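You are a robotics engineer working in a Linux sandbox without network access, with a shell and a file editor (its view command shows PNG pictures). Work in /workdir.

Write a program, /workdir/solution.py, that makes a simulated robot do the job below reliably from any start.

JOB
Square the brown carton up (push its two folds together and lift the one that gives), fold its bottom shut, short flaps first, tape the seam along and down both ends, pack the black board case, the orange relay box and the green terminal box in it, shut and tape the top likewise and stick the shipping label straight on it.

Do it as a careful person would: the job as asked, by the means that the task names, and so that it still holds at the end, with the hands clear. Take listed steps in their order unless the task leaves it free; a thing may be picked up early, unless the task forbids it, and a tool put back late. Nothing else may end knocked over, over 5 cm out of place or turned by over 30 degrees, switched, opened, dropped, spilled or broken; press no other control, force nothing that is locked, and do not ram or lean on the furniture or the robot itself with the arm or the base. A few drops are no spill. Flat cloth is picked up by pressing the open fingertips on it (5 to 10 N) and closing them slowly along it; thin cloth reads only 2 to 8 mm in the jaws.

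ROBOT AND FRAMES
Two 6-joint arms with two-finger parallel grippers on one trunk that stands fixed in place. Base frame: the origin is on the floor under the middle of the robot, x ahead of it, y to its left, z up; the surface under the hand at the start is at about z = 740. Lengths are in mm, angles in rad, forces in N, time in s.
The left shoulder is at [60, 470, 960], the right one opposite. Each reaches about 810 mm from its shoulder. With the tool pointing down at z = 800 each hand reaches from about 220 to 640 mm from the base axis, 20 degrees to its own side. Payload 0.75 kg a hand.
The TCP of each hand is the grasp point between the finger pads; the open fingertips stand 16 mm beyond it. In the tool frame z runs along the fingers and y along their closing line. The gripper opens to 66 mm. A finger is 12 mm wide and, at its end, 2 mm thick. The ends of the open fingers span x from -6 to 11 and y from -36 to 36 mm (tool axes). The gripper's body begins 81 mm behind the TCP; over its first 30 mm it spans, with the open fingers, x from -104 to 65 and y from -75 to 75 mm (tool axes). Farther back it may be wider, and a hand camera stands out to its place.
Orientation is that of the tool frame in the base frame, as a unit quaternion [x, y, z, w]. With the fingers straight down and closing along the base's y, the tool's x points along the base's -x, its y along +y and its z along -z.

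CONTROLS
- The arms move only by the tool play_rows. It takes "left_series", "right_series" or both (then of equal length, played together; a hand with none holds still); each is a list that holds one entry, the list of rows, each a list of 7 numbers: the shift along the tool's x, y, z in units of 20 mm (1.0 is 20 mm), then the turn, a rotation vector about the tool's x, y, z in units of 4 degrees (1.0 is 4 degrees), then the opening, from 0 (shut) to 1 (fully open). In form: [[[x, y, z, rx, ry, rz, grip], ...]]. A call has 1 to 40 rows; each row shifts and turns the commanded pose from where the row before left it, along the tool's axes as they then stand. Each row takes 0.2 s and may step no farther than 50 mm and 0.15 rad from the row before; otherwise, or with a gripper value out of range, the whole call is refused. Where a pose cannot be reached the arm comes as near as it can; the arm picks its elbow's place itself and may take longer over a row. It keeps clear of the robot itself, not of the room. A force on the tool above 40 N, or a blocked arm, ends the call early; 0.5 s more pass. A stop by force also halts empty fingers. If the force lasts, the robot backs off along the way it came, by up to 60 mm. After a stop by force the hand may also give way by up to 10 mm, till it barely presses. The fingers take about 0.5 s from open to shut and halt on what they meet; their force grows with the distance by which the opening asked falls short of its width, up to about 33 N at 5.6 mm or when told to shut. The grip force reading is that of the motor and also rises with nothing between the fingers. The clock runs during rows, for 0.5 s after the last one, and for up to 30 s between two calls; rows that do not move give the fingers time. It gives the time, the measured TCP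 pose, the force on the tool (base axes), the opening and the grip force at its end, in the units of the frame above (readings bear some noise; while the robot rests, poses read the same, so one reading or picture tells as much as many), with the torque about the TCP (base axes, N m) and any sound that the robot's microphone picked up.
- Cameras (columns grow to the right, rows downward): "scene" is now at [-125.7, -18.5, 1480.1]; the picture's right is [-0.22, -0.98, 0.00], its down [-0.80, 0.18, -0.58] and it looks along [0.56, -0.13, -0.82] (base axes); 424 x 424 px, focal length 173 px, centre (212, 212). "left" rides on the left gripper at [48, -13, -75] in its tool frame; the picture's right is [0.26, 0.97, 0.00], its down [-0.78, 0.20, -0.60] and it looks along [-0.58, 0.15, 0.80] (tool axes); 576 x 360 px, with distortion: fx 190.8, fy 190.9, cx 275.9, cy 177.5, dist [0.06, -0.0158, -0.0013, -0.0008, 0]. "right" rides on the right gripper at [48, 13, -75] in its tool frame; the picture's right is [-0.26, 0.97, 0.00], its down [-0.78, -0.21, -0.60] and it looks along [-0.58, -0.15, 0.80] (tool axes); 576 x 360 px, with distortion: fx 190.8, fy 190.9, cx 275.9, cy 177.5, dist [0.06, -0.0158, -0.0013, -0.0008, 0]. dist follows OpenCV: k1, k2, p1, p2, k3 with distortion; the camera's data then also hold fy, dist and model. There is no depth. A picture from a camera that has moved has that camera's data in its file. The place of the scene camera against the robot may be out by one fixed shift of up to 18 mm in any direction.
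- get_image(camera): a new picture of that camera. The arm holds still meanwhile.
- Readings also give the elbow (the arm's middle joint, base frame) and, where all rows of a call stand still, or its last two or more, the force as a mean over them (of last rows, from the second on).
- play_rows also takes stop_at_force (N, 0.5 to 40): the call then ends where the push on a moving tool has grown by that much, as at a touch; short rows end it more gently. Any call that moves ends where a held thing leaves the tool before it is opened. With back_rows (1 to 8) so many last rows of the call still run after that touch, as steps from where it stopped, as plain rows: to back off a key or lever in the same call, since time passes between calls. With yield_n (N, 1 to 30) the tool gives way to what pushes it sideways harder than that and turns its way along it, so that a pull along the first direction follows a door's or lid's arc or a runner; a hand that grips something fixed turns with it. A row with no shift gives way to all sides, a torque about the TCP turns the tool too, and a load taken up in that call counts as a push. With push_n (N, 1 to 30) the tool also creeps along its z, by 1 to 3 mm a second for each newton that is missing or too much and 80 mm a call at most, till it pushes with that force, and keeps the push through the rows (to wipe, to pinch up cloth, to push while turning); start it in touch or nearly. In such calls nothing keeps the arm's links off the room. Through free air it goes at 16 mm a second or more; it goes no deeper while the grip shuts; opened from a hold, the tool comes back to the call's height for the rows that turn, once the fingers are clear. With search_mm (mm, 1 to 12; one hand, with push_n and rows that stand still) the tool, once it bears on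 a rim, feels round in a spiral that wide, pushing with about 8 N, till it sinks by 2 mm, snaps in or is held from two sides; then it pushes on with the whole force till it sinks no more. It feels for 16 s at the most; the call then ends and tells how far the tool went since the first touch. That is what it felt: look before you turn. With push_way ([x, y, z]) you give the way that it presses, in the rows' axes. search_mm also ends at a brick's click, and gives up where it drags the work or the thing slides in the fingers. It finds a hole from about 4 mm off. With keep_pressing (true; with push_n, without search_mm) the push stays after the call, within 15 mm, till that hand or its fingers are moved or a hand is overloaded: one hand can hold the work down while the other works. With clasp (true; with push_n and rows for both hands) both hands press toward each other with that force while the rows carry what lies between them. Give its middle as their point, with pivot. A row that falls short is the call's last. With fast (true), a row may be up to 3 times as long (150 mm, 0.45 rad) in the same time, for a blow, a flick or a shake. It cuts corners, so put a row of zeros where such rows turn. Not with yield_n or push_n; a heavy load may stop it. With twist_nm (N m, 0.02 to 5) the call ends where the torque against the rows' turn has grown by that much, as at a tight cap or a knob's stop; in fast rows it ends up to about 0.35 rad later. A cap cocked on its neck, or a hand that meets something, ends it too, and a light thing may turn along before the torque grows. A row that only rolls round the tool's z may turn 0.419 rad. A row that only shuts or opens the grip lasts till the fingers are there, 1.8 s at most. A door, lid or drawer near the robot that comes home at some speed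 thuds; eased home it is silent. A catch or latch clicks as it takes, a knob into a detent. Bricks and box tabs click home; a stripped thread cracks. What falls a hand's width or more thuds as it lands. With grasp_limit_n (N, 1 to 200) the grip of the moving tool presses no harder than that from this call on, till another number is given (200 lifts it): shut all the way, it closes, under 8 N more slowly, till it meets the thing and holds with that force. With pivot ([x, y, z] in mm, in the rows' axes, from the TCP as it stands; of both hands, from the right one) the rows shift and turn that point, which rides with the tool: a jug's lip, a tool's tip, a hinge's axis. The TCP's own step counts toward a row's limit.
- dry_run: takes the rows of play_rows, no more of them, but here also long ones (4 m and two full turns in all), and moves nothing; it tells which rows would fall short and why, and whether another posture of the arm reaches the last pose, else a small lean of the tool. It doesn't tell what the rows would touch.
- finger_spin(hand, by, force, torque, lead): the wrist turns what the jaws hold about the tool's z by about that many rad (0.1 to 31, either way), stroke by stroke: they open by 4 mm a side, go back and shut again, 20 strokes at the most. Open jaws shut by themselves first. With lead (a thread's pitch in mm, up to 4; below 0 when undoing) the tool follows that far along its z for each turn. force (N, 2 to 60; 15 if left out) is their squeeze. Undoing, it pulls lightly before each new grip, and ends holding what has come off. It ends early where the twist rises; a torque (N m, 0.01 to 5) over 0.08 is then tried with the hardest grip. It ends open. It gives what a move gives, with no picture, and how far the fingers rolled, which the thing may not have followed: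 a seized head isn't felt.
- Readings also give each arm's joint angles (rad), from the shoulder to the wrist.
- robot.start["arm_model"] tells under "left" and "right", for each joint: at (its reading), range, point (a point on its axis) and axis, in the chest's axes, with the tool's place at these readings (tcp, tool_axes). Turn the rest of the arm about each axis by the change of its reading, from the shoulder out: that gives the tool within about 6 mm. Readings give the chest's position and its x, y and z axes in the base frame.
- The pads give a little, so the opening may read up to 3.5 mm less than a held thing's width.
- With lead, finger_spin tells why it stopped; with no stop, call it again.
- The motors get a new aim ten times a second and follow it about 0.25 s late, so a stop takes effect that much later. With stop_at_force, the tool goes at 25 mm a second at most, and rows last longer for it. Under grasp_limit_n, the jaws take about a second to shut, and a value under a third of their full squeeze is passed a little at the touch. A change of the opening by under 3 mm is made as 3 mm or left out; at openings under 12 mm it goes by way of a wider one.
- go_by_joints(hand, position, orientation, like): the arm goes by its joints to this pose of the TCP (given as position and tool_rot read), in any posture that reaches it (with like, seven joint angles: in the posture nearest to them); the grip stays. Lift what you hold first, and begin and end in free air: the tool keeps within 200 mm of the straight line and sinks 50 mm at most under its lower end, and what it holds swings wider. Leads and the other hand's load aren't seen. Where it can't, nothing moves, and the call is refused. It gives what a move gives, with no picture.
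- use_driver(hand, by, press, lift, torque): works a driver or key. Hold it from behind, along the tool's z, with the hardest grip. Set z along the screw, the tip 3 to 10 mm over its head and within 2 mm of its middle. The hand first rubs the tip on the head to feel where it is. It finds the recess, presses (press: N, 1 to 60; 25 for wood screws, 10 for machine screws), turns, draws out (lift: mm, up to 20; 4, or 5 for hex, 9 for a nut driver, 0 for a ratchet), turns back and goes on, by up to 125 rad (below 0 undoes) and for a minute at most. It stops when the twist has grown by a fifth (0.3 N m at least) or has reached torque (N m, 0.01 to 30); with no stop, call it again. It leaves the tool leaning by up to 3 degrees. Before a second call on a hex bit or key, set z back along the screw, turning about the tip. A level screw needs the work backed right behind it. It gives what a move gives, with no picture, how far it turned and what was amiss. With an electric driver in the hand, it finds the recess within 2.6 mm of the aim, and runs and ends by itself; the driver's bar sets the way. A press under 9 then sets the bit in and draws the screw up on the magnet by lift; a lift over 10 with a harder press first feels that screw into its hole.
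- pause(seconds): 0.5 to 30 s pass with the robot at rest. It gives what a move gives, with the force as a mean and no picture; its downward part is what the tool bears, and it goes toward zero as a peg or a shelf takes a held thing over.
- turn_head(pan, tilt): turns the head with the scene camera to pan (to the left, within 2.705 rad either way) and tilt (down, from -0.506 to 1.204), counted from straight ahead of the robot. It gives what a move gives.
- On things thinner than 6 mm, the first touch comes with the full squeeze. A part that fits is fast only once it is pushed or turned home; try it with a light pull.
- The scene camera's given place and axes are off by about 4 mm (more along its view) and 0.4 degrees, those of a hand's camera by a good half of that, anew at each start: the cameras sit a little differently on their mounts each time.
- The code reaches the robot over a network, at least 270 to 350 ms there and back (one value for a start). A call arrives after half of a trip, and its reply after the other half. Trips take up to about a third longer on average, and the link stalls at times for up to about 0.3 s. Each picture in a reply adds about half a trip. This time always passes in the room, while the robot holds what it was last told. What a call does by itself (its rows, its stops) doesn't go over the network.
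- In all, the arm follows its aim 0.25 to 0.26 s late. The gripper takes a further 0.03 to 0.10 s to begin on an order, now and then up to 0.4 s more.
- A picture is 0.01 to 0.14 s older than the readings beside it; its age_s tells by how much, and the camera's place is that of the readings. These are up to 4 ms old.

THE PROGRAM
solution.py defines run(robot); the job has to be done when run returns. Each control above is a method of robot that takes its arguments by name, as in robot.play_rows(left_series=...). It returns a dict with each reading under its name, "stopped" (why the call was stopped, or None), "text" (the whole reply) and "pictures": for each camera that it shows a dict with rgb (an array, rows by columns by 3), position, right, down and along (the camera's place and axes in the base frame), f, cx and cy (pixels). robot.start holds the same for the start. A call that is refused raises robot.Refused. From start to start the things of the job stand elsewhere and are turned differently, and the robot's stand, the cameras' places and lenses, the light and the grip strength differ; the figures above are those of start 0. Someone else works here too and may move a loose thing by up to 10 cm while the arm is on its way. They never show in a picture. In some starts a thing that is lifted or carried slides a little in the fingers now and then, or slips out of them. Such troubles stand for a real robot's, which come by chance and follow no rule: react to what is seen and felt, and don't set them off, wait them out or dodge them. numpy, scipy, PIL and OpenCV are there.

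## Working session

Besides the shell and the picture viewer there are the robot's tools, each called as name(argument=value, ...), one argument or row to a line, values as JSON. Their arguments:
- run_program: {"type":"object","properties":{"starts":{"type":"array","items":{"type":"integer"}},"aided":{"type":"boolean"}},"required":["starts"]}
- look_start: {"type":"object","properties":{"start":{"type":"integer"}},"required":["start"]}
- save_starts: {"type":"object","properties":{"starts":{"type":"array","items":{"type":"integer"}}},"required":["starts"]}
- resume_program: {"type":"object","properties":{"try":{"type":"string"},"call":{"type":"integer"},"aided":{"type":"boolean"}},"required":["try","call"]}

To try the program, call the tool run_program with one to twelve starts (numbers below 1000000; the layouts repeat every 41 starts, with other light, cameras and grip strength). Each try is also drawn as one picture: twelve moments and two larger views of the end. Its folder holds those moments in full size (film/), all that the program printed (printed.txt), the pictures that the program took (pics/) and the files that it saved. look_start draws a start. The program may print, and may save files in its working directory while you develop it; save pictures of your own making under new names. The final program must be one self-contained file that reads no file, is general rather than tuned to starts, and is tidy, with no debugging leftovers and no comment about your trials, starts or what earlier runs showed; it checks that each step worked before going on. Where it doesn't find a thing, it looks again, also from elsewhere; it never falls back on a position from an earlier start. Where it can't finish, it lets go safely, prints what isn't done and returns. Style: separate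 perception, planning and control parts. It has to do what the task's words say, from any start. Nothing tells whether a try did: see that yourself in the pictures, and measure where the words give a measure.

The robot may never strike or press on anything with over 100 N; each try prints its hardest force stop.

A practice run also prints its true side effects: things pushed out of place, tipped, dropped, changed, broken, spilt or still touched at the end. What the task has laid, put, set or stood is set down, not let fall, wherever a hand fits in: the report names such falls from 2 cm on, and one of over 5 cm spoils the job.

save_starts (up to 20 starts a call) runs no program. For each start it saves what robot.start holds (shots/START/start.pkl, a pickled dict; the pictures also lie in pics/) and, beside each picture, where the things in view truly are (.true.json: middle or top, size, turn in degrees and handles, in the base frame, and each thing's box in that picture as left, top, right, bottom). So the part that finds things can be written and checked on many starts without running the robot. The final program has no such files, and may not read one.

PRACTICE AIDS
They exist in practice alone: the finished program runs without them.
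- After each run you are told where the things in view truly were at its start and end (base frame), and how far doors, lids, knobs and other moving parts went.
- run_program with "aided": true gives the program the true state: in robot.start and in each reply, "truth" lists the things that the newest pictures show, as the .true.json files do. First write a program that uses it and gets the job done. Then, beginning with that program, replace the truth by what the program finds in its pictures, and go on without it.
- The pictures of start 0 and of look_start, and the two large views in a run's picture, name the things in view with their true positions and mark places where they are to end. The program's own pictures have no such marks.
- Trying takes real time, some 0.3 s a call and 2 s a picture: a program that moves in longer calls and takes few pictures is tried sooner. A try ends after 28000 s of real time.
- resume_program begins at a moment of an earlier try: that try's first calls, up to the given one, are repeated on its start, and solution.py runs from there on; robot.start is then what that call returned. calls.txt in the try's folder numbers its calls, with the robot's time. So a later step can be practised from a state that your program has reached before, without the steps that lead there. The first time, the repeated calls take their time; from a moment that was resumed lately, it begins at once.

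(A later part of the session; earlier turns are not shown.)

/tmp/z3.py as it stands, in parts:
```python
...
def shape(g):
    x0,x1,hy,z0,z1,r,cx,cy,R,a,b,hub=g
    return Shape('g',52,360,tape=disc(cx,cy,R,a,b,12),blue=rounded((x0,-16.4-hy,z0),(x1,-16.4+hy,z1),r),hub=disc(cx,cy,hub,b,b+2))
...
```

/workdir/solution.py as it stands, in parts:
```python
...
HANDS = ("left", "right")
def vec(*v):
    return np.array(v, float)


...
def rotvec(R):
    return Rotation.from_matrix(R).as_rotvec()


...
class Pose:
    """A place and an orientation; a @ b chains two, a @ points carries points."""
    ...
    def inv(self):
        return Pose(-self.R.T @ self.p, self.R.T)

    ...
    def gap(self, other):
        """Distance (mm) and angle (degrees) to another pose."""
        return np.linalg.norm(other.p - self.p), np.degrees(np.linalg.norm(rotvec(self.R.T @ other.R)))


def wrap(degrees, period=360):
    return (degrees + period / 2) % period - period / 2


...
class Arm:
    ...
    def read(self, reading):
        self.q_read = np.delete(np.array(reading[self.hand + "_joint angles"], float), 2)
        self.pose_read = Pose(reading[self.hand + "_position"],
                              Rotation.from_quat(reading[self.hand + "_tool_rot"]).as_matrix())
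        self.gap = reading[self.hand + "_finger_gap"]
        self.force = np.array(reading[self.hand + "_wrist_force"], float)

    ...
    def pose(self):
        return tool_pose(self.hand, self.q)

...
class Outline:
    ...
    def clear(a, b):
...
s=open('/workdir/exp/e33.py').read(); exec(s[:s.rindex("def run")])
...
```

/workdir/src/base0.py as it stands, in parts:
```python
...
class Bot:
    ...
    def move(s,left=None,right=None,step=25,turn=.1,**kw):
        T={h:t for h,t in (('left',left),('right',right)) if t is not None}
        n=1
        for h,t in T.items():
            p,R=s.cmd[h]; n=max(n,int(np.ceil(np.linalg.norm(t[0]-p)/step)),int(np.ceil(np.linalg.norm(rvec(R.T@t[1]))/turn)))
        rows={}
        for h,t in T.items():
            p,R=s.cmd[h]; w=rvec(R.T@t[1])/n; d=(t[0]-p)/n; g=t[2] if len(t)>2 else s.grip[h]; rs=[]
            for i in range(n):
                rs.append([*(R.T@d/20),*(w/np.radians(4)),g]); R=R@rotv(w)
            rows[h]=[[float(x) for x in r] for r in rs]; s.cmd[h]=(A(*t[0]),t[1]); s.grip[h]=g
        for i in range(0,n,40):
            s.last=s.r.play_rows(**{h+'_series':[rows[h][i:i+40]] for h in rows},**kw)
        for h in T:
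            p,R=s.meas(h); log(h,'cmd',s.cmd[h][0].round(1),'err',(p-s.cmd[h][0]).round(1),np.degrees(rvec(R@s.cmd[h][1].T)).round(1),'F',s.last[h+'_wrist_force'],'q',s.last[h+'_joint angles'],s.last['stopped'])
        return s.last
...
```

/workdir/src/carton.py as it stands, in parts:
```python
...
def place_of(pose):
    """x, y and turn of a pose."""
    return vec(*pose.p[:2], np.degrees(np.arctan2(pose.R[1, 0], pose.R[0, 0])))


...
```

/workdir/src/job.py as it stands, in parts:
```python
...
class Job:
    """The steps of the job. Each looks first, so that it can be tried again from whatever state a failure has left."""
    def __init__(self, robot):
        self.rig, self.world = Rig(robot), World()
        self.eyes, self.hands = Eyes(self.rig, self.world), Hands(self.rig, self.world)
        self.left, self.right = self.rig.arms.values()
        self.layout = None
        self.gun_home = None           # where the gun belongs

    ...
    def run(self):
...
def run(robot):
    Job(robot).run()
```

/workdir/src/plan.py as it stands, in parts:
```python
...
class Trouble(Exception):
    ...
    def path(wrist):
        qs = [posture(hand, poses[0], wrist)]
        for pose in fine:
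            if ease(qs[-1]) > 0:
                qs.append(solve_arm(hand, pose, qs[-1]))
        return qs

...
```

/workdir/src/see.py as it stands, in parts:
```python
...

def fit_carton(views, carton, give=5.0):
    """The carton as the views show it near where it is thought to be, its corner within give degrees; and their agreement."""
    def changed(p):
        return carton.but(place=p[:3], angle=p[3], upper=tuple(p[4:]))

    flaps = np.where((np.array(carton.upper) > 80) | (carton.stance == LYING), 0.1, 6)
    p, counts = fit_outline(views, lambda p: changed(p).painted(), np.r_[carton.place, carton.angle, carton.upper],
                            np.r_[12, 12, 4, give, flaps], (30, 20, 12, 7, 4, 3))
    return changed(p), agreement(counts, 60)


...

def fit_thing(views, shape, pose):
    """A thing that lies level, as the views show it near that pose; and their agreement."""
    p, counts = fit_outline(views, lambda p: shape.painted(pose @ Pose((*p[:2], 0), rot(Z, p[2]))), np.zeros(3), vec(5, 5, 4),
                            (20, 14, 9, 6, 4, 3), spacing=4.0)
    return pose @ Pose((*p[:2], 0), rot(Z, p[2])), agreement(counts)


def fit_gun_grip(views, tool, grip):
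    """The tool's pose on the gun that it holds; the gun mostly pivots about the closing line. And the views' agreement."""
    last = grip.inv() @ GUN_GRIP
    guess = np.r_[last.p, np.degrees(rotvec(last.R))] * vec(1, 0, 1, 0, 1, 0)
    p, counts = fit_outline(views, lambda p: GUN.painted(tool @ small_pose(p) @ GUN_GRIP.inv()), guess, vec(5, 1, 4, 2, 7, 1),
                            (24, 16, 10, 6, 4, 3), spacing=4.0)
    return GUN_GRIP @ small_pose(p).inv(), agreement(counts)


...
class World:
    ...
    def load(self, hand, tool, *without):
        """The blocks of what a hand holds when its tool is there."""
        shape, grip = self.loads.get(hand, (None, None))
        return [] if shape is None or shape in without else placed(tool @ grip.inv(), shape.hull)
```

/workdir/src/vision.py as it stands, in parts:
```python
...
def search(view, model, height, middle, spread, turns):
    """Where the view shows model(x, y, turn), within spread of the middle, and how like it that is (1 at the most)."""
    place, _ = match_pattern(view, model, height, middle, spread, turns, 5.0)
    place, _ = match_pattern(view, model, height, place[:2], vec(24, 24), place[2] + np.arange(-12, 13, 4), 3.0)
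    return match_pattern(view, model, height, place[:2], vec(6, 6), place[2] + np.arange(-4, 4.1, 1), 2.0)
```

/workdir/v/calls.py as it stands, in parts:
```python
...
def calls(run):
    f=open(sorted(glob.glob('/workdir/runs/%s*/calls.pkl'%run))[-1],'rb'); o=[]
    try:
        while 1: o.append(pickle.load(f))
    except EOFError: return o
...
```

```bash
cd /workdir && cat v/audit.py v/lib.py v/q2.py src/replay.py src/dev.py v/show.py; ls v exp runs | head -150
```

```text
import sys; sys.path.insert(0,'/workdir/v')
import lib; from lib import *
import traceback
NAMES={'label feeder':FEEDER,'blue tape gun':GUN,**{b.name:b for b in BOXES}}
class IdealRig(Rig):
    def __init__(s,robot): Rig.__init__(s,robot); s.rows=0; s.worst={}; s.step=''
    def note(s,k,v):
        k=(s.step,k); s.worst[k]=min(s.worst.get(k,1e9),v)
    def play(s,paths,rest=0):
        for h,path in paths.items():
            a=s.arms[h]; s.rows+=(len(path)+rest+5)/len(paths); o=s.arms['left' if h=='right' else 'right']
            for q,op,push in path[::-3]:
                s.note('ease '+h,ease(q)*100)
                skin=np.vstack([hand_points(max(op,a.gap))]+[points_on([i]) for i in s.world.load(h,Pose())])
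                for shape,pose in s.world.places.items():
                    if tool_pose(h,q).gap(pose)[0]<500 and shape is not s.target: s.note(shape.name.split()[0]+' '+h,clearances(h,q,skin,placed(pose,shape.hull)).min()+5)
                if s.world.map: s.note('leaflet '+h,clearances(h,q,skin,[s.world.map.leaflet]).min()+5)
                s.note('stand '+h,clearances(h,q,skin,FURNITURE[1:]).min())
                if abs(push).max()>3: s.note('q3 '+h,np.degrees(q[2])-45)
            a.goal=a.q_read=q=path[-1][0]; a.opening=path[-1][1]; a.push=path[-1][2]
            if a.opening>0 or not getattr(a,'held',0): a.gap=a.opening; a.held=0
    def move(s,holds=None,**k):
        if holds: a=s.arms['right' if k.get('right') is not None else 'left']; a.held=a.gap=holds
        Rig.move(s,holds=holds,**k)
    def jump(s,h,q): a=s.arms[h]; a.goal=a.q_read=q; a.exact=True; s.rows+=10
    def look(s,c): s.rows+=3
class IdealEyes(Eyes):
    def views(s,*a): return []
    def flat_carton(s,v): s.world.carton=Carton(s.flat); return True
    def calibrate(s,v): pass
    def bench(s):
        S=s.S; hid=s.world.blocks()
        for h in HANDS: hid+=arm_blocks(h,np.delete(np.array(S[h+'_joint angles']),2),66)
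        s.world.map=BenchMap(View(S['pictures']['scene'],hidden=hid),points_on(s.world.blocks(Carton)))
    def carton(s,v,guesses,give=5): s.world.carton=guesses[0]; return True
    def thing(s,v,shape):
        if shape not in s.world.places: s.world.places[shape]=s.true[shape]
        return True
    def closely(s,shape,h): s.rig.target=shape; return True
    def gun_grip(s): return GUN_GRIP
    def share(s,*a): return 1
LAY=pickle.load(open('/workdir/v/layouts.pkl','rb'))
def layout_of(n):
    flat,P=LAY[n][:2]; return None,{sh:resting(*P[sh.name]) for sh in NAMES.values()},flat
def plot(job,cloud=None):
    W=job.world; im=np.full((600,1300,3),255,np.uint8); px=lambda p:np.c_[400-p[:,1],780-p[:,0]].astype(np.int32)
    def poly(b,c):
        for pose,half in b: cv2.polylines(im,[cv2.convexHull(px(pose@(CORNERS*half)))],True,c,1)
    if job.layout:
        for p in job.layout.taken if cloud is None else cloud:
            if p[2]<830: cv2.circle(im,tuple(map(int,px(p[None])[0])),2,(255,0,0) if p[2]<785 else (255,190,190),-1)
    poly(W.blocks(),(0,0,0)); poly([W.map.leaflet],(0,0,255)); cv2.polylines(im,[px(vec(W.map.near,W.map.left,0)+np.array([(600,0,0),(0,0,0),(0,-1400,0.)]))],False,(0,160,0),2)
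    return cv2.resize(im,None,fx=.5,fy=.5,interpolation=cv2.INTER_AREA)
def audit(n,verbose=False,skip_cal=True):
    S=start(n); T,true,flat=layout_of(n)
    for shape in NAMES.values():
        if shape not in true: print(n,'missing',shape.name); true[shape]=resting(600,300,0) if shape is not GUN else resting(470,-600,0)
    lib.Rig,lib.Eyes=IdealRig,IdealEyes; lib.print=lambda *a:None
    job=Job(types.SimpleNamespace(start=S)); rig=job.rig; rig.world=job.world; rig.target=None; e=job.eyes; e.S,e.T,e.true,e.flat=S,T,true,flat
    ev=[]; t0=time.time()
    def spy(o,name,f):
        g=getattr(o,name)
        def w(*a,**k): r=g(*a,**k); ev.append(f(r,*a)); return r
        setattr(o,name,w)
    I=lambda v:'(%s)'%' '.join('%.0f'%x for x in v)
    spy(job,'set_box_down',lambda r,h,b,g:'%s:%s%s'%(b.name[0],h[0].upper(),I(place_of(g))))
    spy(job,'grasp_gun',lambda r,p:'G'+I(place_of(job.world.places[GUN]))+(str(job.gun_roll) if len(r)==6 else 's'))
    spy(job.hands,'park',lambda *a:setattr(rig,'target',None) or '')
    for name,step in job.steps():
        rig.step=name.split()[0]+name[-3:]; t1=time.time()
        try:
            if skip_cal and name.startswith('find the carton'): job.hands.park(*HANDS); e.flat_carton(None)
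            else:
                if 'label' in name: rig.target=FEEDER
                step()
        except Trouble as tr:
            ev.append('FAIL %s: %s'%(name,tr))
            if verbose: traceback.print_exc()
            break
        if name.startswith('find the other'):
            L=job.layout; ev.append(' '.join(k+I(getattr(L,k)) for k,d in (('flat',FLAT_SPOT),('work',WORK_SPOT),('pack',PACK_SPOT)) if (getattr(L,k)!=d).any()))
            spy(L,'choose_drag',lambda r,f:'D'+''.join(h[0] for h in HANDS if h in r[0][0]))
        if verbose: print(name,'%.1f s cpu'%(time.time()-t1),rig.rows/5)
    print(n,I(flat),'%.0fs cpu%.0f'%(rig.rows/5,time.time()-t0),*[x for x,_ in itertools.groupby(x for x in ev if x)],'|',*['%s/%s=%.0f'%(*k,v) for k,v in rig.worst.items() if v<(9 if not verbose else 15)],flush=True)
    return job
if __name__=='__main__':
    ims=[plot(audit(int(n),len(sys.argv)==2)) for n in sys.argv[1:]]
    if len(ims)<9: tile(ims,min(2,len(ims)))
import sys; sys.path.insert(0,'/workdir/v')
from cam import load,save
from truth import truth
import pickle,glob,time,types
for _f in open('/workdir/src/ORDER').read().split(): exec(compile(open('/workdir/src/%s.py'%_f).read(),_f,'exec'))
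np.set_printoptions(precision=1,suppress=True,linewidth=200)
def start(s): return pickle.load(open(f'/workdir/shots/{s}/start.pkl','rb'))
def view_of(r,parts=None):
    """parts: camera -> (zero, mount)"""
    L=r['last']; qr={h:np.delete(np.array(L[h+'_joint angles'],float),2) for h in HANDS}
    parts=parts or {c:(np.zeros(6),Pose()) for c in ('left','right','scene')}
    hid=[]
    for h in HANDS:
        q=qr[h]+parts[h][0]; hid+=finger_blocks(tool_pose(h,q),L[h+'_finger_gap']) if h==r['cam'] else arm_blocks(h,q,L[h+'_finger_gap'])
    arm=None if r['cam']=='scene' else types.SimpleNamespace(hand=r['cam'],q_read=qr[r['cam']],zero=parts[r['cam']][0])
    v=View(r['pic'],parts[r['cam']][1],arm,hid); v.raw=r['pic']['rgb']; v.tools={h:tool_pose(h,qr[h]+parts[h][0]) for h in HANDS}
    return v
def old_recs(run='057'):
    rec={}; T={}
    for r in load(run):
        for t in r['truth'] or []: T[t['name']]=t
        r['T']=dict(T); rec[r['n']]=r
    return rec
def overlay(v,painted,k=1.5,reach=4,crop=None,spacing=6.):
    k=k*(3 if v.camera=='scene' else 1); im=cv2.resize(np.asarray(v.raw),None,fx=k,fy=k,interpolation=cv2.INTER_CUBIC); px=lambda u:tuple(int(round(x)) for x in (u+.5)*k-.5)
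    pts=[]
    for paint in painted:
        o=Outline(painted,paint,v.pose.p,v.hidden,spacing)
        if not len(o.points): continue
        pts.append(o.points)
        for u in v.project(o.points[(o.points-v.pose.p)@v.pose.R[:,2]>10]): cv2.circle(im,px(u),1,(255,0,0),-1)
        if len(PAINTS[paint])>1:
            uv,_,f,_=find_edges(v,v.pose,o,reach)
            for u in uv[f]: cv2.circle(im,px(u),1,(0,255,0),-1)
    if v.camera=='scene':
        k0=k/3; W,H=int(576*k0),int(360*k0); c=px(v.project(np.vstack(pts).mean(0))) if pts else (W,H); x=int(np.clip(c[0]-W//2,0,im.shape[1]-W)); y=int(np.clip(c[1]-H//2,0,im.shape[0]-H)); im=im[y:y+H,x:x+W]
    return np.ascontiguousarray(im)
def tile(ims,cols,name='/workdir/v/a.png'):
    H=min(i.shape[0] for i in ims); W=min(i.shape[1] for i in ims); ims=[i[:H,:W] for i in ims]
    while len(ims)%cols: ims.append(0*ims[0])
    save(np.vstack([np.hstack(ims[i:i+cols]) for i in range(0,len(ims),cols)]),name)
__all__=[k for k in list(globals()) if not k.startswith('__')]
def parts_of(s):
    flat,P=pickle.load(open('/workdir/v/parts%d.pkl'%s,'rb')); return flat,{c:(z,Pose(p,R)) for c,(z,p,R) in P.items()}
__all__=[k for k in list(globals()) if not k.startswith('__')]
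import sys; sys.path.insert(0,'/workdir/v')
from lib import *
def ev(plan,h):
    p,e=follow_plan(h,plan)
    return e*100,(np.degrees(min(q[2] for q in p[1:])) if e>0 else 0)
def table(place):
    o={}
    for st in (BOTTOM_UP,UPRIGHT):
        c=Carton(place,st,90); l=plan_left_flap(c); holder=course(l,'left')[-1][0]; r=plan_right_flap(c,holder); f=plan_front_flap(c,course(r,'left')[-1][0]); b=plan_back_flap(c)
        o.setdefault('Lf',[]).append(ev(l+r+f,'left')); o.setdefault('Lb',[]).append(ev(b,'left')); o.setdefault('Ls',[]).append(ev(plan_steadying(c,62,18),'left'))
        o.setdefault('R',[]).extend([ev(r,'right'),ev(f,'right'),ev(plan_pinching(c,*((25,52,1) if st==BOTTOM_UP else (20,45,-1))),'right')])
        o.setdefault('G',[]).append(ev(plan_gun_lifting(resting(460,-600,0),c)+plan_taping(c),'right'))
    o['Sp']=[ev(plan_splaying(c),'left')]
    c=Carton(place,BOTTOM_UP,90); t=plan_turning(c,turned_over(c)); o['T']=[ev(t,'left'),ev(t,'right')]
    return ' '.join('%s%3.0f/%2.0f'%(k,*np.min(v,0)) for k,v in o.items())
for yaw in (-75,-65,-55):
  for x in (345,385,425):
    for y in (-190,-158,-125,-95): print(x,y,yaw,table(vec(x,y,yaw)))
import pickle, glob, os, json
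class Replay:
    """dev only: records replies; replays the first calls of an earlier try"""
    def __init__(s,robot,run=None,call=0):
        s.robot=robot; s.n=0; s.call=call; s.old=[]; s.out=open('calls.pkl','wb') if robot is not None else open(os.devnull,'wb')
        s.Refused=robot.Refused if robot is not None else RuntimeError
        if run:
            f=open(glob.glob('/workdir/runs/%s*/calls.pkl'%run)[0],'rb')
            try:
                while len(s.old)<=call: s.old.append(pickle.load(f))
            except EOFError: pass
            s.start=s.old[0][2]
        else: s.start=robot.start
        pickle.dump(('start',{},s.start),s.out); s.out.flush(); s.warned=False
    def __getattr__(s,name):
        def f(**kw):
            if s.n<s.call:
                if s.n+1>=len(s.old): raise SystemExit('end of record')
                n0,k0,r=s.old[s.n+1]
                if n0!=name: raise SystemExit('replay: call %d is %s, was %s'%(s.n+1,name,n0))
                if not s.warned and name=='play_rows':
                    for k in kw:
                        if k.endswith('series') and (k not in k0 or np.shape(kw[k])!=np.shape(k0[k]) or np.abs(np.array(kw[k])-k0[k]).max()>.02): print('replay differs from call',s.n+1); s.warned=True; break
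                kw=k0
            elif s.robot is None: raise SystemExit('end of record')
            else: r=getattr(s.robot,name)(**kw)
            s.n+=1; pickle.dump((name,kw,r),s.out); s.out.flush()
            return r
        return f
import json, pickle, os, time, glob
np.set_printoptions(precision=1,suppress=True,linewidth=200)
LOG=open('log.txt','w'); RECF=open('recs.pkl','wb')
def log(*a): print(*a,file=LOG,flush=True)
I_=lambda v:'('+' '.join('%.0f'%x for x in v)+')'
_Rig=Rig
class Rig(_Rig):
    quiet=False
    def __init__(s,robot):
        s.T={}; s.said={}; s.last=robot.start; s.seen=set(); s.note(robot.start); s.tag=''; _Rig.__init__(s,robot)
    @property
    def n(s): return s.robot.n
    def note(s,r):
        for t in r.get('truth') or []: s.T[t['name']]=t
        s.seen={t['name'] for t in r.get('truth') or []}
    def state(s):
        o=''
        for n in sorted(s.seen):
            t=s.T[n]
            if 'now' in t and n not in('brown carton back wall','brown carton right wall') and abs(t['now']-s.said.get(n,0))>(.7 if 'wall' in n else 1.5): s.said[n]=t['now']; o+=' '+''.join(w[0] for w in n.split()[2:-1]).upper()+('w=%.1f' if 'wall' in n else '=%.0f')%t['now']
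        for n in ('brown carton','blue tape gun'):
            if n in s.seen:
                t=s.T[n]; d=' |%s %s y%d t%s'%(n.split()[-1],I_(t['centre']),t['yaw'],t.get('tilt'))
                v=np.r_[t['centre'],t['yaw'],t.get('tilt',0)]
                if np.abs(v-s.said.get(n,0)).max()>1.5 and not (n=='blue tape gun' and 20<s.right.gap<24): o+=d; s.said[n]=v
        return o
    def call(s,name,**kw):
        r=_Rig.call(s,name,**kw); s.note(r)
        if name=='get_image':
            c=kw['camera']; rec=dict(n=s.n,cam=c,tag=s.tag,pic=r['pictures'][c],truth=r.get('truth'),last={k:v for k,v in s.last.items() if k not in ('pictures','truth','text')})
            if c!='scene': a=s.arms[c]; rec['cal']=(a.zero,a.mount.p,a.mount.R)
            rec['q']={h:a.q for h,a in s.arms.items()}
            pickle.dump(rec,RECF); RECF.flush(); s.tag=''
            if not s.quiet: log('#%d pic'%s.n,c,rec['tag'])
            return r
        s.last=r
        extra=[l for l in r['text'].split('\n') if not l.startswith(('time_s','left_','right_','chest','head','left joints','right joints','stops so far','stopped in'))]
        o='#%d'%s.n
        for h,a in s.arms.items():
            if h+'_series' in kw or kw.get('hand')==h:
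                m=a.pose; o+=' %s%s e%s%.0f F%s'%(h[0].upper(),I_(m.p),I_(m.p-a.target.p),m.gap(a.target)[1],I_(a.force))+(' g%.1f'%a.gap if 0.3<a.gap<65 else '')
        if not s.quiet or extra or r['stopped']: log(o,s.state(),*[e[:200] for e in extra],(r['stopped'] or '')[:70])
        return r
    strict=True
    def play(s,*a,**k):
        ok=_Rig.play(s,*a,**k)
        if not ok and s.strict and 'stop_at_force' not in k and s.n>s.robot.call: raise Trouble('stopped')
        return ok
    def pic(s,*cams,tag=''):
        for c in cams: s.tag=tag; v=s.look(c)
        return v
    def travel(s,h,pose,blocks=(),skin=None,margin=25,rest=0):
        a=s.arms[h]; q=pose if isinstance(pose,np.ndarray) else posture(h,pose); o=s.arms['left' if h=='right' else 'right']
        if joint_room(q)<0: raise Trouble('unreachable %s %s'%(h,q))
        globals()['OLD_ROUTE']=lambda:s.n<152
        way=find_route(h,a.goal,q,hand_points(a.opening) if skin is None else skin,[BENCH_BLOCK,PLATE_BLOCK,*arm_blocks(o.hand,o.goal),*blocks],margin)
        return s.swing(**{h:way},rest=rest) if s.n<152 else s.cross(h,way)
def look_pose(h,eye,target,down): return Pose(eye,axes(np.asarray(target,float)-eye,y=down))@CAMERA[h].inv()
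def tip(p,z,x=None,y=None,at=(2,0,16)):
    R=axes(z,x=x,y=y); return Pose(p-R@vec(*at),R)
def carton_true(b):
    """frame inside the front wall (x to right fold, y to top flaps, z inward) and opening angle"""
    T=b.T; c=vec(*T['brown carton']['centre']); A=[];Bv=[]
    for n,v in (('front bottom flap',-X),('front top flap',X),('back bottom flap',X),('back top flap',-X),('left wall',-Y),('back wall',-Y)):
        n='brown carton '+n
        if n in b.seen: A.append(v); Bv.append(T[n]['axis'])
    R=Rotation.align_vectors(Bv,A)[0].as_matrix()
    return Pose(c+1.6*R[:,2],R),T['brown carton left wall']['now']
def box_true(b):
    F,th=carton_true(b); return Pose(F@vec(75*np.cos(np.radians(th)),0,75*np.sin(np.radians(th))),F.R),th
def gun_true(b,guess):
    from scipy.optimize import least_squares
    t=b.T['blue tape gun']; c=vec(*t['centre']); h=vec(*t['handles'][0])-c
    def f(w):
        R=from_rotvec(w)@guess
        return np.r_[R@vec(-93.7,-16.4,0)-h,(np.degrees(np.arccos(np.clip(R[2,2],-1,1)))-t['tilt'])*1.5,w*.3]
    return Pose(c,from_rotvec(least_squares(f,np.zeros(3)).x)@guess)
PARK=vec(-.1,-.55,1.5,0,1.5,0)
HIGH=[block((200,-1500,600),(1100,600,820)),block((620,-500,700),(900,100,1010))]
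def calibrate(b,cache=True):
    key='/workdir/cal/%s.pkl'%'_'.join('%.0f'%x for x in b.robot.start['left_position']+b.robot.start['right_position'])
    if cache and os.path.exists(key):
        p=pickle.load(open(key,'rb'))
        for h,o in (('left',3),('right',15)): b.arms[h].calibrate(p[o:o+6],small_pose(p[o+6:o+12]))
        return p
    b.quiet=True
    b.swing(left=[PARK],right=[PARK]); flat=find_flat_carton(b.look('scene')); views=[]
    for h in HANDS:
        for q in calibration_postures(h,b.arms[h].goal,Pose((*flat[:2],743.2),rot(Z,flat[2])),HIGH+[PLATE_BLOCK]):
            b.travel(h,q,HIGH,margin=45,rest=1); views.append(b.look(h))
        b.travel(h,PARK,HIGH,margin=45)
    t=time.time(); p,doubt,agree,parts=calibrate_arms(views,flat)
    log('flat',flat,p[:3],b.T.get('brown carton'),agree,time.time()-t)
    for h,o in (('left',3),('right',15)): log(h,np.degrees(p[o:o+6]).round(2).tolist(),p[o+6:o+12].round(2).tolist(),'sd',np.degrees(doubt[o:o+6]).round(2).tolist(),doubt[o+6:o+9]); b.arms[h].calibrate(*parts[h])
    try: pickle.dump(p,open(key,'wb'))
    except OSError as e: log(e)
    b.quiet=False
    return p
def felt(a):
    """force the arm exerts, from the joints' give"""
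    J=np.array([joint_torques(a.hand,a.goal,[(5,a.target@(12*Z),e)]) for e in np.eye(3)]).T
    A=GIVE[:,None]*J; w=1/np.array([.1,.2,.2,.3,.3,1])
    return a.push+np.linalg.lstsq(A*w[:,None],(a.goal-a.q)*w,rcond=None)[0]
def carton_blocks(F,th=90): return Carton(F@Pose((75*np.cos(np.radians(th)),0,75*np.sin(np.radians(th))),rot(X,90)),th).blocks()
def true_carton(b,d,flipped=False,show=True):
    B,th=box_true(b); g=lambda e,ss:[b.T.get('brown carton %s %s flap'%(s,e),{}).get('now',0) for s in ss]
    K=B.shifted(d)@Pose(R=rot(X,90))
    if flipped: ss=('back','right','front','left'); c=Carton(K@Pose(R=rot(X,180)),180-th,g('top',ss),g('bottom',ss))
    else: ss=('front','right','back','left'); c=Carton(K,th,g('bottom',ss),g('top',ss))
    if show: log('carton',c.pose.p,np.degrees(rotvec(c.pose.R)),'%.1f'%c.angle,c.upper,c.lower)
    return c
def level(c,z):
    return c.at(Pose((*c.pose.p[:2],z),axes(Z,x=c.pose.R[:,0])))
def peek(b,h,points,eye,blocks,tag=''):
    a=b.arms[h]; o=b.arms['left' if h=='right' else 'right']
    q=viewpoint(h,a.goal,np.atleast_2d(points),eye,[BENCH_BLOCK,PLATE_BLOCK,*arm_blocks(o.hand,o.goal),*blocks],a.opening)
    if q is None: return log('no viewpoint')
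    try: b.travel(h,q,blocks,rest=1)
    except Trouble as e: return log(e)
    return b.pic(h,tag=tag)
def dry(b): return globals().get('DRY') and b.robot.n>=b.robot.call
import sys,pickle,glob,numpy as np,cv2
# show.py run cols scale [indices]
sys.path.insert(0,'/workdir/v')
from cam import load
run=sys.argv[1]; rec=load(run); cols=int(sys.argv[2]); sc=float(sys.argv[3])
idx=range(len(rec))
if len(sys.argv)>4:
    idx=[]
    for a in sys.argv[4:]:
        if ':' in a: x,y=a.split(':'); idx+=list(range(len(rec)))[slice(int(x) if x else None,int(y) if y else None)]
        elif a.lstrip('-').isdigit(): idx.append(int(a)%len(rec))
        else: idx+=[i for i,r in enumerate(rec) if a in r['tag'] or a==r['cam']]
W,H=int(576*sc),int(360*sc); ims=[]
for i in idx:
    r=rec[i]; p=r['pic']; im=p['rgb']
    if isinstance(im,bytes): im=cv2.imdecode(np.frombuffer(im,np.uint8),1)
    if r['cam']=='scene':
        d=np.array([400,-150,850.])-p['position']; z=d@p['along']; u=p['cx']+p['f']*(d@p['right'])/z; v=p['cy']+p['f']*(d@p['down'])/z
        k=W/(p['f']*1000/z); M=np.array([[k,0,W/2-k*u],[0,k,H/2-k*v]]); im=cv2.warpAffine(im,M,(W,H),flags=cv2.INTER_CUBIC)
    else:
        im=cv2.resize(im[::-1,::-1] if p['down'][2]>-.3 else im,(W,H),interpolation=cv2.INTER_CUBIC if sc>1 else cv2.INTER_AREA)
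    im=np.ascontiguousarray(im); cv2.putText(im,f"{i} #{r['n']} {r['cam'][0]} {r['tag']}",(4,14),0,.5,(255,255,0),1,cv2.LINE_AA); ims.append(im)
while len(ims)%cols: ims.append(np.zeros((H,W,3),np.uint8))
cv2.imwrite('v/a.png',np.vstack([np.hstack(ims[i:i+cols]) for i in range(0,len(ims),cols)])[:,:,::-1]); print(run,len(rec))
exp:
cal.py
e1.py
e10.py
e11.py
e12.py
e13.py
e14.py
e15.py
e16.py
e17.py
e18.py
e19.py
e2.py
e20.py
e21.py
e22.py
e23.py
e24.py
e25.py
e26.py
e27.py
e28.py
e29.py
e3.py
e30.py
e31.py
e32.py
e33.py
e34.py
e4.py
e5.py
e6.py
e7.py
e8.py
e9.py
gun.py
lab.py
p1.py
pack.py
sq.py
turn.py

runs:
002_start1
004_start0
005_start3
006_start5
007_start7
008_start7
009_start7
010_start7
011_start7
012_start7
013_start48
013_start7
014_start34
015_start34
016_start17
016_start34
017_start17
017_start34
018_start17
018_start34
019_start17
019_start34
020_start17
020_start34
021_start17
022_start17
023_start17
024_start17
025_start17
026_start17
027_start17
028_start17
029_start17
030_start17
031_start17
032_start17
033_start17
034_start17
035_start17
036_start17
037_start17
038_start17
039_start17
040_start17
041_start17
042_start17
043_start17
044_start17
045_start17
046_start17
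047_start17
048_start17
049_start17
050_start17
051_start17
052_start17
053_start17
054_start17
055_start17
056_start17
057_start17

v:
a.png
a1.py
a2.py
a3.py
a4.py
a5.py
a6.py
audit.py
b.png
c2.py
c3.py
c4.py
c5.py
cal_016_start17.pkl
cal_016_start34.pkl
calls.py
cam.py
dry.py
fit0.py
fit1.py
kin_fit.py
lay.py
lay2.py
layouts.pkl
lib.py
mklay.py
mont.py
parts17.pkl
parts34.pkl
q1.py
q2.py
show.py
t10.py
t11.py
t12.py
t13.py
t14.py
t15.py
t4.py
t5.py
t6.py
t7.py
t8.py
```

```bash
cd /workdir && df -h . | tail -1; du -sh runs; ls runs/057_start17 runs/057_start17/pics | head -40; head -5 runs/057_start17/calls.txt; tail -3 runs/057_start17/calls.txt; cat v/cam.py v/truth.py v/mklay.py; cat shots/17/pics/*scene.true.json 2>/dev/null | tr -d ' \n' | cut -c1-2500; ls shots/17 shots/17/pics
```

```text
/dev/vda        252G  3.4G   78G   5% /
1.7G	runs
runs/057_start17:
calls.pkl
calls.txt
film
film.png
log.txt
pics
printed.txt
recs.pkl
solution.py

runs/057_start17/pics:
515_scene.json
515_scene.png
522_right.json
522_right.png
524_right.json
524_right.png
526_right.json
526_right.png
528_right.json
528_right.png
530_right.json
530_right.png
533_right.json
533_right.png
535_right.json
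535_right.png
537_right.json
537_right.png
538_left.json
538_left.png
541_right.json
541_right.png
547_right.json
547_right.png
548_scene.json
548_scene.png
1 4.5 s play_rows
2 10.2 s play_rows
3 14.3 s play_rows
4 16.8 s play_rows
5 18.7 s play_rows
477 1176.5 s play_rows
478 1176.9 s get_image
479 1177.4 s get_image
import sys; exec(open('/workdir/src/head.py').read()); exec(open('/workdir/src/geo.py').read())
import pickle
np.set_printoptions(precision=1,suppress=True,linewidth=200)
def campose(p): return Pose(p['position'],np.column_stack([p['right'],p['down'],p['along']]))
def K(p): return np.array([[p['f'],0,p['cx']],[0,p.get('fy',p['f']),p['cy']],[0,0,1.]])
def proj(p,P,C=None):
    C=C or campose(p); c=C.inv()@np.asarray(P,float).reshape(-1,3)
    return cv2.projectPoints(c,np.zeros(3),np.zeros(3),K(p),np.array(p.get('dist',np.zeros(5)),float))[0].reshape(-1,2)
def ortho(p,F,xr,yr,s,C=None):
    """resample picture on the plane z=0 of frame F; x to the right, y up"""
    xs=np.arange(xr[0],xr[1],1/s); ys=np.arange(yr[1],yr[0],-1/s); gx,gy=np.meshgrid(xs,ys)
    uv=proj(p,F@np.stack([gx,gy,0*gx],-1).reshape(-1,3),C).reshape(*gx.shape,2).astype(np.float32)
    return cv2.remap(p['rgb'],uv[...,0],uv[...,1],cv2.INTER_CUBIC)
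def grid(im,xr,yr,s,st=20):
    im=im.copy(); o=im.copy()
    for x in range(-1000,1000,st):
        if xr[0]<=x<xr[1]: cv2.line(o,(int((x-xr[0])*s),0),(int((x-xr[0])*s),im.shape[0]),(255,0,0),1); cv2.putText(im,str(x),(int((x-xr[0])*s)+2,12),0,.4,(255,0,255),1)
        if yr[0]<x<=yr[1]: cv2.line(o,(0,int((yr[1]-x)*s)),(im.shape[1],int((yr[1]-x)*s)),(255,0,0),1); cv2.putText(im,str(x),(2,int((yr[1]-x)*s)-2),0,.4,(255,0,255),1)
    return cv2.addWeighted(im,.7,o,.3,0)
def save(im,n='v/a.png'): cv2.imwrite(n,im[:,:,::-1])
import glob
def load(run):
    d=sorted(glob.glob('/workdir/runs/*'),key=lambda s:int(s.split('/')[-1].split('_')[0]))[-1] if run=='last' else sorted(glob.glob(f'/workdir/runs/{run}*'))[-1]
    out=[]
    try: return pickle.load(open(d+'/rec.pkl','rb'))
    except FileNotFoundError: f=open(d+'/recs.pkl','rb')
    try:
        while 1: out.append(pickle.load(f))
    except EOFError: return out
import json,glob
def truth(s):
    d={}
    for f in glob.glob(f'/workdir/shots/{s}/pics/*.true.json'):
        j=json.load(open(f))
        for t in (j if isinstance(j,list) else j['things']): d[t['name']]=t
    return d
import sys; sys.path.insert(0,'/workdir/v')
from lib import *
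NAMES={'label feeder':FEEDER,'blue tape gun':GUN,**{b.name:b for b in BOXES}}
out={}; ims=[]
for n in range(40):
    S=start(n); T=truth(n); rig=Rig(types.SimpleNamespace(start=S)); W=World(); E=Eyes(rig,W); v=View(S['pictures']['scene']); t0=time.time()
    ok=E.flat_carton(v); o=''
    if ok:
        c=W.carton; c=min((c,other_way_round(c)),key=lambda c:abs(wrap(c.place[2]-(T['brown carton']['yaw'] if 'brown carton' in T else -80)))); W.carton=c
    if 'brown carton' in T:
        t=T['brown carton']; tp=vec(*t['centre'][:2],t['yaw']); o+=' C%s'%((W.carton.place-tp).round() if ok else 'MISS')
        if not ok: W.carton=Carton(tp)
    for name,sh in NAMES.items():
        ok=E.thing(v,sh)
        if name in T:
            t=T[name]; tp=vec(*t['centre'][:2],t['yaw']+90*(sh is FEEDER))
            d=place_of(W.places[sh])-tp if ok else None
            if ok: d[2]=wrap(d[2],sh.period)
            if not ok or abs(d[:2]).max()>25 or abs(d[2])>5: o+=' %s%s'%(sh.name[0],d.round() if ok else 'MISS'); W.places[sh]=resting(*tp)
        elif not ok or W.places[sh].p[0]<300: print(n,name,'unknown'); W.places[sh]=resting(640,200,0)
    W.map=BenchMap(E.seeing(v),points_on(W.blocks(Carton)))
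    out[n]=(W.carton and W.carton.place,{k.name:place_of(p) for k,p in W.places.items()},0,(W.map.leaflet[0].p,W.map.leaflet[0].R,W.map.leaflet[1]))
    im,pl=v.from_above(BENCH,BenchMap.LOW,BenchMap.HIGH,5.); im=im.clip(0,255).astype(np.uint8); fr=W.map.free(pl.reshape(-1,3)).reshape(im.shape[:2]); im[abs(fr)<3]=(255,0,0); ims.append(im[::-1,::-1])
pickle.dump(out,open('/workdir/v/layouts.pkl','wb')); tile([cv2.resize(i,None,fx=.7,fy=.7,interpolation=cv2.INTER_AREA) for i in ims],5)
{"time_s":0.0,"things":[{"name":"browncarton","centre":[425.0,-135.0,742.0],"size":[220.0,96.0,4.0],"yaw":-90.0,"tilt":0,"foot_top_z":[740.0,743.0]},{"name":"blackboardcase","centre":[479.0,236.0,753.0],"size":[120.0,54.0,26.0],"yaw":173.0,"tilt":0,"foot_top_z":[740.0,766.0],"box":[135,190,153,214]},{"name":"browncartoninside","top":[383.0,-135.0,818.0],"size":[208.0,138.0],"yaw":-90.0},{"name":"orangerelaybox","centre":[367.0,69.0,757.0],"size":[82.0,50.0,34.0],"yaw":174.0,"tilt":0,"foot_top_z":[740.0,774.0],"box":[173,207,187,227]},{"name":"greenterminalbox","centre":[341.0,196.0,755.0],"size":[72.0,46.0,30.0],"yaw":75.0,"tilt":0,"foot_top_z":[740.0,770.0],"box":[140,218,161,233]},{"name":"shippinglabel","centre":[535.0,110.0,815.0],"size":[76.0,114.0,0.0],"yaw":-90.0,"tilt":0,"foot_top_z":[814.0,816.0],"box":[160,177,177,191]},{"name":"browncartonbackbottomflap","centre":[339.0,-285.0,751.0],"handles":[[309.0,-321.0,751.0]],"moves":"turns","axis":[0.0,-1.0,0.0],"pivot":[377.0,-285.0,751.0],"now":0.0,"shut_open":[90.0,0.0],"box":[235,206,286,225]},{"name":"browncartonfrontbottomflap","centre":[339.0,-135.0,742.0],"handles":[[309.0,-99.0,742.0]],"moves":"turns","axis":[0.0,1.0,0.0],"pivot":[377.0,-135.0,742.0],"now":0.0,"shut_open":[90.0,0.0],"box":[204,211,252,230]},{"name":"browncartonbackwall","centre":[425.0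,-285.0,751.0],"moves":"turns","axis":[-1.0,0.0,0.0],"pivot":[425.0,-395.0,749.0],"now":178.0,"shut_open":[90.0,0.0],"box":[230,190,282,211]},{"name":"browncartonleftbottomflap","centre":[343.0,-100.0,748.0],"handles":[[313.0,-124.0,749.0]],"moves":"turns","axis":[0.0,-1.0,0.03],"pivot":[381.0,-100.0,748.0],"now":0.0,"shut_open":[90.0,0.0],"box":[202,210,237,228]},{"name":"browncartonleftwall","centre":[425.0,-100.0,748.0],"moves":"turns","axis":[-1.0,0.0,0.0],"pivot":[425.0,-175.0,749.0],"now":2.0,"shut_open":[90.0,0.0],"box":[200,195,234,214]},{"name":"browncartonbacktopflap","centre":[511.0,-285.0,751.0],"handles":[[541.0,-285.0,751.0]],"moves":"turns","axis":[0.0,1.0,0.0],"pivot":[473.0,-285.0,751.0],"now":0.0,"shut_open":[90.0,0.0],"box":[229,179,274,194]},{"name":"browncartonfronttopflap","centre":[511.0,-135.0,742.0],"handles":[[541.0,-135.0,742.0]],"moves":"turns","axis":[0.0,-1.0,0.0],"pivot":[473.0,-135.0,742.0],"now":0.0,"shut_open":[90.0,0.0]},{"name":"browncartonlefttopflap","centre":[507.0,-100.0,748.0],"handles":[[537.0,-100.0,748.0]],"moves":"turns","axis":[0.0,1.0,-0.03],"pivot":[469.0,-100.0,748.0],"now":0.0,"shut_open":[90.0,0.0]
shots/17:
pics
start.pkl

shots/17/pics:
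000_left.json
000_left.png
000_left.true.json
000_right.json
000_right.png
000_right.true.json
000_scene.json
000_scene.png
000_scene.true.json
```

```bash
cd /workdir && mkdir -p src_old/2 && cp src/dev.py src/replay.py src/base0.py mk lg src_old/2/ && cp v/show.py src_old/2/ && rm src/replay.py src/base0.py
cat > src/dev.py <<'EOF'
# ---------------------------------------------------------------- dev only
import pickle, glob, os, io, time, traceback, builtins
np.set_printoptions(precision=1,suppress=True,linewidth=200)
SHAPES={s.name:s for s in THINGS+(LABEL,)}
TRUE_NAME={GUN:'blue tape gun'}
class _P(pickle.Pickler):
    def persistent_id(s,o):
        if isinstance(o,Shape): return ('shape',o.name)
        if isinstance(o,type) and o.__name__ in ('Pose','Carton','Arm','BenchMap','Layout','World'): return ('class',o.__name__)
class _U(pickle.Unpickler):
    def persistent_load(s,k): return SHAPES[k[1]] if k[0]=='shape' else globals()[k[1]]
def dumps(o): f=io.BytesIO(); _P(f,4).dump(o); return f.getvalue()
def loads(b): return _U(io.BytesIO(b)).load()
def snapshot(job,full=True):
    rest={k:v for k,v in job.__dict__.items() if k not in ('rig','eyes','hands','world','left','right') and not callable(v) and (full or k!='layout')}
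    return dumps(({h:a.__dict__ for h,a in job.rig.arms.items()},job.rig.mounts,job.world,rest))
def restore(job,b):
    arms,job.rig.mounts,world,rest=loads(b)
    for h in HANDS: job.rig.arms[h].__dict__.update(arms[h])
    job.world.__dict__.update(world.__dict__); job.__dict__.update(rest)
    if job.layout: job.layout.world=job.world
def run_dir(run):
    ds=glob.glob('/workdir/runs/*'); num=lambda d:int(os.path.basename(d).split('_')[0])
    if '_' in run and not run.startswith('_'): a,b=run.split('_'); return [d for d in ds if num(d)==int(a) and d.endswith('_start'+b.replace('start',''))][0]
    if run.startswith('_'): ds=[d for d in ds if d.endswith('_start'+run[1:])]
    elif run!='last': ds=[d for d in ds if num(d)==int(run)]
    return max(ds,key=num)
def records(run,upto=10**9):
    """all records of a run, with those of the runs it was resumed from"""
    f=open(run_dir(run)+'/calls.pkl','rb')
    try:
        while 1:
            r=pickle.load(f)
            if r[0]=='parent': yield from records(r[2],min(upto,r[1]))
            elif r[1]>upto: return
            else: yield r
    except (EOFError,pickle.UnpicklingError): pass
LOG=None
def log(*a): builtins.print(*a,file=LOG,flush=True)
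I_=lambda v:'('+' '.join('%.0f'%x for x in v)+')'
class Tap:
    def __init__(s,robot,start,old={},n=0):
        s.robot,s.start,s.old,s.n=robot,start,old,n; s.Refused=robot.Refused if robot else RuntimeError
        s.out=open('calls.pkl','wb') if robot else open(os.devnull,'wb'); s.warned=False; s.reply=None
    def put(s,*r): pickle.dump(r,s.out); s.out.flush()
    def __getattr__(s,name):
        def f(**kw):
            s.reply=None
            if s.n+1 in s.old:
                n0,k0,r=s.old.pop(s.n+1) if s.robot else s.old[s.n+1]
                if n0!=name or k0.get('camera')!=kw.get('camera'): raise SystemExit('replay: call %d is %s, was %s'%(s.n+1,name,n0))
                for k in kw:
                    if not s.warned and k.endswith('series') and (k not in k0 or np.shape(kw[k])!=np.shape(k0[k]) or np.abs(np.array(kw[k])-k0[k]).max()>.02): log('! replay differs from call',s.n+1); s.warned=True
                kw=k0
            elif s.robot is None: raise SystemExit('end of record')
            else: r=getattr(s.robot,name)(**kw)
            s.n+=1; s.put('call',s.n,name,kw,r); s.reply=r
            return r
        return f
def true_carton(T,seen):
    A=[];B=[]
    for n,v in (('front bottom flap',-X),('front top flap',X),('back bottom flap',X),('back top flap',-X),('left wall',-Y),('back wall',-Y)):
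        n='brown carton '+n
        if n in seen: A.append(v); B.append(T[n]['axis'])
    if 'brown carton' not in seen or len(A)<2 or np.linalg.matrix_rank(A)<2: return None
    R=Rotation.align_vectors(B,A)[0].as_matrix(); th=T['brown carton left wall']['now']; F=Pose(vec(*T['brown carton']['centre'])+1.6*R[:,2],R)
    return F,Pose(F@vec(75*np.cos(np.radians(th)),0,75*np.sin(np.radians(th))),R),th
def instrument(job,tap):
    rig,eyes,W=job.rig,job.eyes,job.world; T={}; said={}; S=dict(seen=set(),t=0)
    def state():
        o=''
        for n in sorted(S['seen']):
            t=T[n]
            if 'now' in t and n not in('brown carton back wall','brown carton right wall') and abs(t['now']-said.get(n,0))>(1.5 if 'wall' in n else 3): said[n]=t['now']; o+=' '+''.join(w[0] for w in n.split()[2:-1]).upper()+('w=%.0f' if 'wall' in n else '=%.0f')%t['now']
            if 'now' not in t and 'centre' in t and 'yaw' in t:
                v=np.r_[t['centre'],t['yaw'],t.get('tilt',0)]
                if np.abs(v-said.get(n,0)).max()>2.5 and not (n=='blue tape gun' and 'right' in W.loads): o+=' |%s %s y%d t%s'%(n.split()[-1 if n[:2] in('br','sh','la') or 'gun' in n else 0],I_(t['centre']),t['yaw'],t.get('tilt')); said[n]=v
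        return o
    call0=rig.call
    def call(name,**kw):
        targets={h:a.target for h,a in rig.arms.items()}
        try: return call0(name,**kw)
        finally:
            r=tap.reply
            if r:
                for t in r.get('truth') or []: T[t['name']]=t
                S['seen']={t['name'] for t in r.get('truth') or []}; S['t']=r.get('time_s',S['t'])
                extra=[l for l in r['text'].split('\n') if not l.startswith(('time_s','left_','right_','chest','head','left joints','right joints','stops so far','stopped in'))] if name!='get_image' else []
                o='#%d'%tap.n+(' '+kw['camera'] if name=='get_image' else ' J' if name!='play_rows' else '')
                for h,a in rig.arms.items():
                    if h+'_series' in kw or kw.get('hand')==h:
                        m=a.pose; o+=' %s%s e%s%.0f'%(h[0].upper(),I_(m.p),I_(m.p-targets[h].p),m.gap(targets[h])[1])+(' F%s'%I_(r[h+'_wrist_force']) if a.push.any() or r['stopped'] else '')+(' g%.1f'%a.gap if a.gap>a.opening+.8 else '')
                log(('!' if extra or r['stopped'] else '')+o+state(),*[e[:160] for e in extra],(r['stopped'] or '')[:70])
    rig.call=call
    def told(name,args,r):
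        if name in('carton','flat_carton','calibrate'):
            c=W.carton; o='' if c is None else '%s %s a%.0f %s'%({LYING:'ly',BOTTOM_UP:'bu',UPRIGHT:'up'}[c.stance],I_(c.place),c.angle,I_(c.upper)); t=true_carton(T,S['seen'])
            if t and c: F,B,th=t; o+=' err%s a%.0f'%(I_(np.r_[(c.pose.p-B.p),wrap(c.place[2]-place_of(B)[2])]),th)
            if name=='calibrate': o+=' '+' '.join(I_(10*np.degrees(a.zero)) for a in rig.arms.values())+I_(rig.mounts['scene'].p)
            return o
        if name in('thing','closely'):
            sh=[a for a in args if isinstance(a,Shape)][0]; p=W.places.get(sh); n=TRUE_NAME.get(sh,sh.name); o=sh.name.split()[0]
            if p: o+=I_(place_of(p))
            if p and n in S['seen']: d=place_of(p)-vec(*T[n]['centre'][:2],T[n]['yaw']+90*(sh is FEEDER)); d[2]=wrap(d[2],sh.period); o+=' err'+I_(d)
            return o
        if name=='gun_grip': d=r.inv()@GUN_GRIP; return I_(d.p)+I_(np.degrees(rotvec(d.R)))
        if name=='bench': return 'near %.0f left %.0f leaflet %s'%(W.map.near,W.map.left,I_(W.map.leaflet[0].p))
        return ' '.join(a for a in args if isinstance(a,str))
    scores=[]
    def scored(name):
        g=globals()[name]; g=getattr(g,'plain',g)
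        def w(*a,**k): r=g(*a,**k); scores.append('%s%.2f'%(name[0],r[1])); return r
        w.plain=g; globals()[name]=w
    for name in ('search','fit_carton','fit_thing','fit_gun_grip'): scored(name)
    def watch(name):
        g=getattr(eyes,name)
        def w(*a,**k):
            n0=tap.n; before=snapshot(job,False); t0=time.process_time(); scores.clear(); r=g(*a,**k)
            tap.put('eye',tap.n,name,n0,dumps(([x.camera if isinstance(x,View) else None if name=='calibrate' else x for x in a],k)),before,snapshot(job,False),bool(a) and isinstance(a[0],View))
            log('*%d %s'%(tap.n,name),told(name,a,r),'' if r is True or r is None or isinstance(r,Pose) else 'NO' if r is False or r is np.False_ else '' if r is np.True_ else np.round(r,2) if np.ndim(r)==0 and not isinstance(r,Carton) else '',*scores,'%.0fs'%(time.process_time()-t0) if time.process_time()-t0>2 else ''); return r
        setattr(eyes,name,w)
    for name in vars(Eyes):
        if name not in('seeing','views') and not name.startswith('_'): watch(name)
    def say(*a): builtins.print(*a,'(#%d)'%tap.n); log('!',*a)
    globals()['print']=say; job.T,job.S=(lambda:T),(lambda:S)
    return S
def dev_run(robot,run=None,step=0,call=None,stop=None,tap=None):
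    """run from the beginning of a step of an earlier try, replaying up to call"""
    global LOG
    LOG=open('log.txt','w') if robot else None
    state=None
    if run:
        old={}
        for r in records(run,call if call is not None else 10**9):
            if r[0]=='start': start=r[2]
            if r[0]=='step' and r[2]==step: n,state=r[1],r[3]; old={}; 
            if r[0]=='call' and state and (call is not None or robot is None): old[r[1]]=r[2:]
        tap=Tap(robot,start,old,n); tap.put('parent',n,run)
    else: tap=Tap(robot,robot.start); tap.put('start',0,robot.start)
    job=Job(tap); S=instrument(job,tap)
    if state: restore(job,state)
    steps=job.steps()
    def marked(i,what,f):
        first=[True]
        def w():
            if first: first.pop(); tap.put('step',tap.n,i,snapshot(job))
            log('@%d %s (#%d, %.0f s, cpu %.0f)'%(i,what,tap.n,S['t'],time.process_time()))
            if i==stop: raise SystemExit
            try: f()
            except Trouble:
                log('! at',' < '.join('%s:%d'%(x.name,x.lineno) for x in traceback.extract_tb(__import__('sys').exc_info()[2])[::-1] if x.name not in('w','call'))[:170]); raise
            if i==1: log('* layout',*(I_(getattr(job.layout,k)) for k in('flat','work','pack')))
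        return what,w
    job.steps=lambda:[marked(i,*s) for i,s in enumerate(steps)][step:]
    try: globals().get('experiment',Job.run)(job)
    except SystemExit as e: log('! exit',e)
    except Exception: log('!',traceback.format_exc()); raise
    log('@end (#%d, %.0f s, cpu %.0f)'%(tap.n,S['t'],time.process_time()))
    return job
EOF
cat > mk <<'EOF'
#!/usr/bin/env python3
"""mk [RUN STEP [CALL]] [stop=N] [exp=file] | mk final"""
import sys,os,subprocess,time
os.chdir('/workdir'); a=[x for x in sys.argv[1:] if '=' not in x]; k=dict(x.split('=') for x in sys.argv[1:] if '=' in x)
text='\n\n'.join(open('src/%s.py'%f).read() for f in open('src/ORDER').read().split())
if a!=['final']:
    text+='\n\n'+open('src/dev.py').read()+(open(k['exp']).read() if 'exp' in k else ''); args=''
    if a:
        g={}; exec(compile(text,'x','exec'),g); d=os.path.basename(g['run_dir'](a[0]))
        n=[r[1] for r in g['records'](d) if r[0]=='step' and r[2]==int(a[1])][-1]
        args=',%r,%s,%s'%(d,a[1],a[2] if len(a)>2 else n); print('resume',d,'call',a[2] if len(a)>2 else n)
    text+='\ndef run(robot): dev_run(robot%s,stop=%s)\n'%(args,k.get('stop'))
open('solution.py','w').write(text); compile(text,'solution.py','exec'); print(time.strftime('%T'),len(text.split('\n')),'lines')
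EOF
cat > lg <<'EOF'
#!/usr/bin/env python3
"""lg RUN [FROM [TO]] : whole log between calls; lg RUN s|e : summary / events only. RUN: last, 58, 58_17, _17 ; 58* = all starts"""
import sys,os,glob,re,time
ds=glob.glob('/workdir/runs/*'); num=lambda d:int(os.path.basename(d).split('_')[0]); run=sys.argv[1]; a=sys.argv[2:]
if run.startswith('_'): ds=[max((d for d in ds if d.endswith('_start'+run[1:])),key=num)]
elif '_' in run: x,y=run.split('_'); ds=[d for d in ds if num(d)==int(x) and d.endswith('_start'+y)]
elif '-' in run: x,y=run.split('-'); ds=sorted(d for d in ds if int(x)<=num(d)<=int(y))
else: n=max(map(num,ds)) if run=='last' else int(run); ds=sorted(d for d in ds if num(d)==n)
mode=a.pop(0) if a and a[0] in 'se' else ''; lo=int(a[0]) if a else 0; hi=int(a[1]) if len(a)>1 else 10**9
print(time.strftime('%T'))
for d in ds:
    print('==',os.path.basename(d)); n=0; step=''
    for l in open(d+'/log.txt'):
        m=re.match(r'!?[#*](\d+)',l) or re.search(r'^@.*#(\d+)',l)
        if m: n=int(m.group(1))
        if not lo<=n<=hi or mode and l[0]=='#' or mode=='e' and l[0]=='*' and ' NO' not in l and 'layout' not in l: continue
        l=re.sub(' +',' ',l.rstrip())[:200]
        if mode=='e' and l[0]=='@' and l[:4]!='@end': step=l; continue
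        if step and l[:4]!='@end': print(step)
        step=''; print(l)
EOF
chmod +x mk lg; sed -i 's/^        self.gun_home = None           # where the gun belongs/        self.gun_home = self.gun_rest = None       # where the gun belongs, and where it rests while the job lasts\n        self.gun_roll = 0\n        self.taken_from = None                     # where the box in a hand came from/' src/job.py; ./mk
```

```text
00:21:53 2363 lines
```

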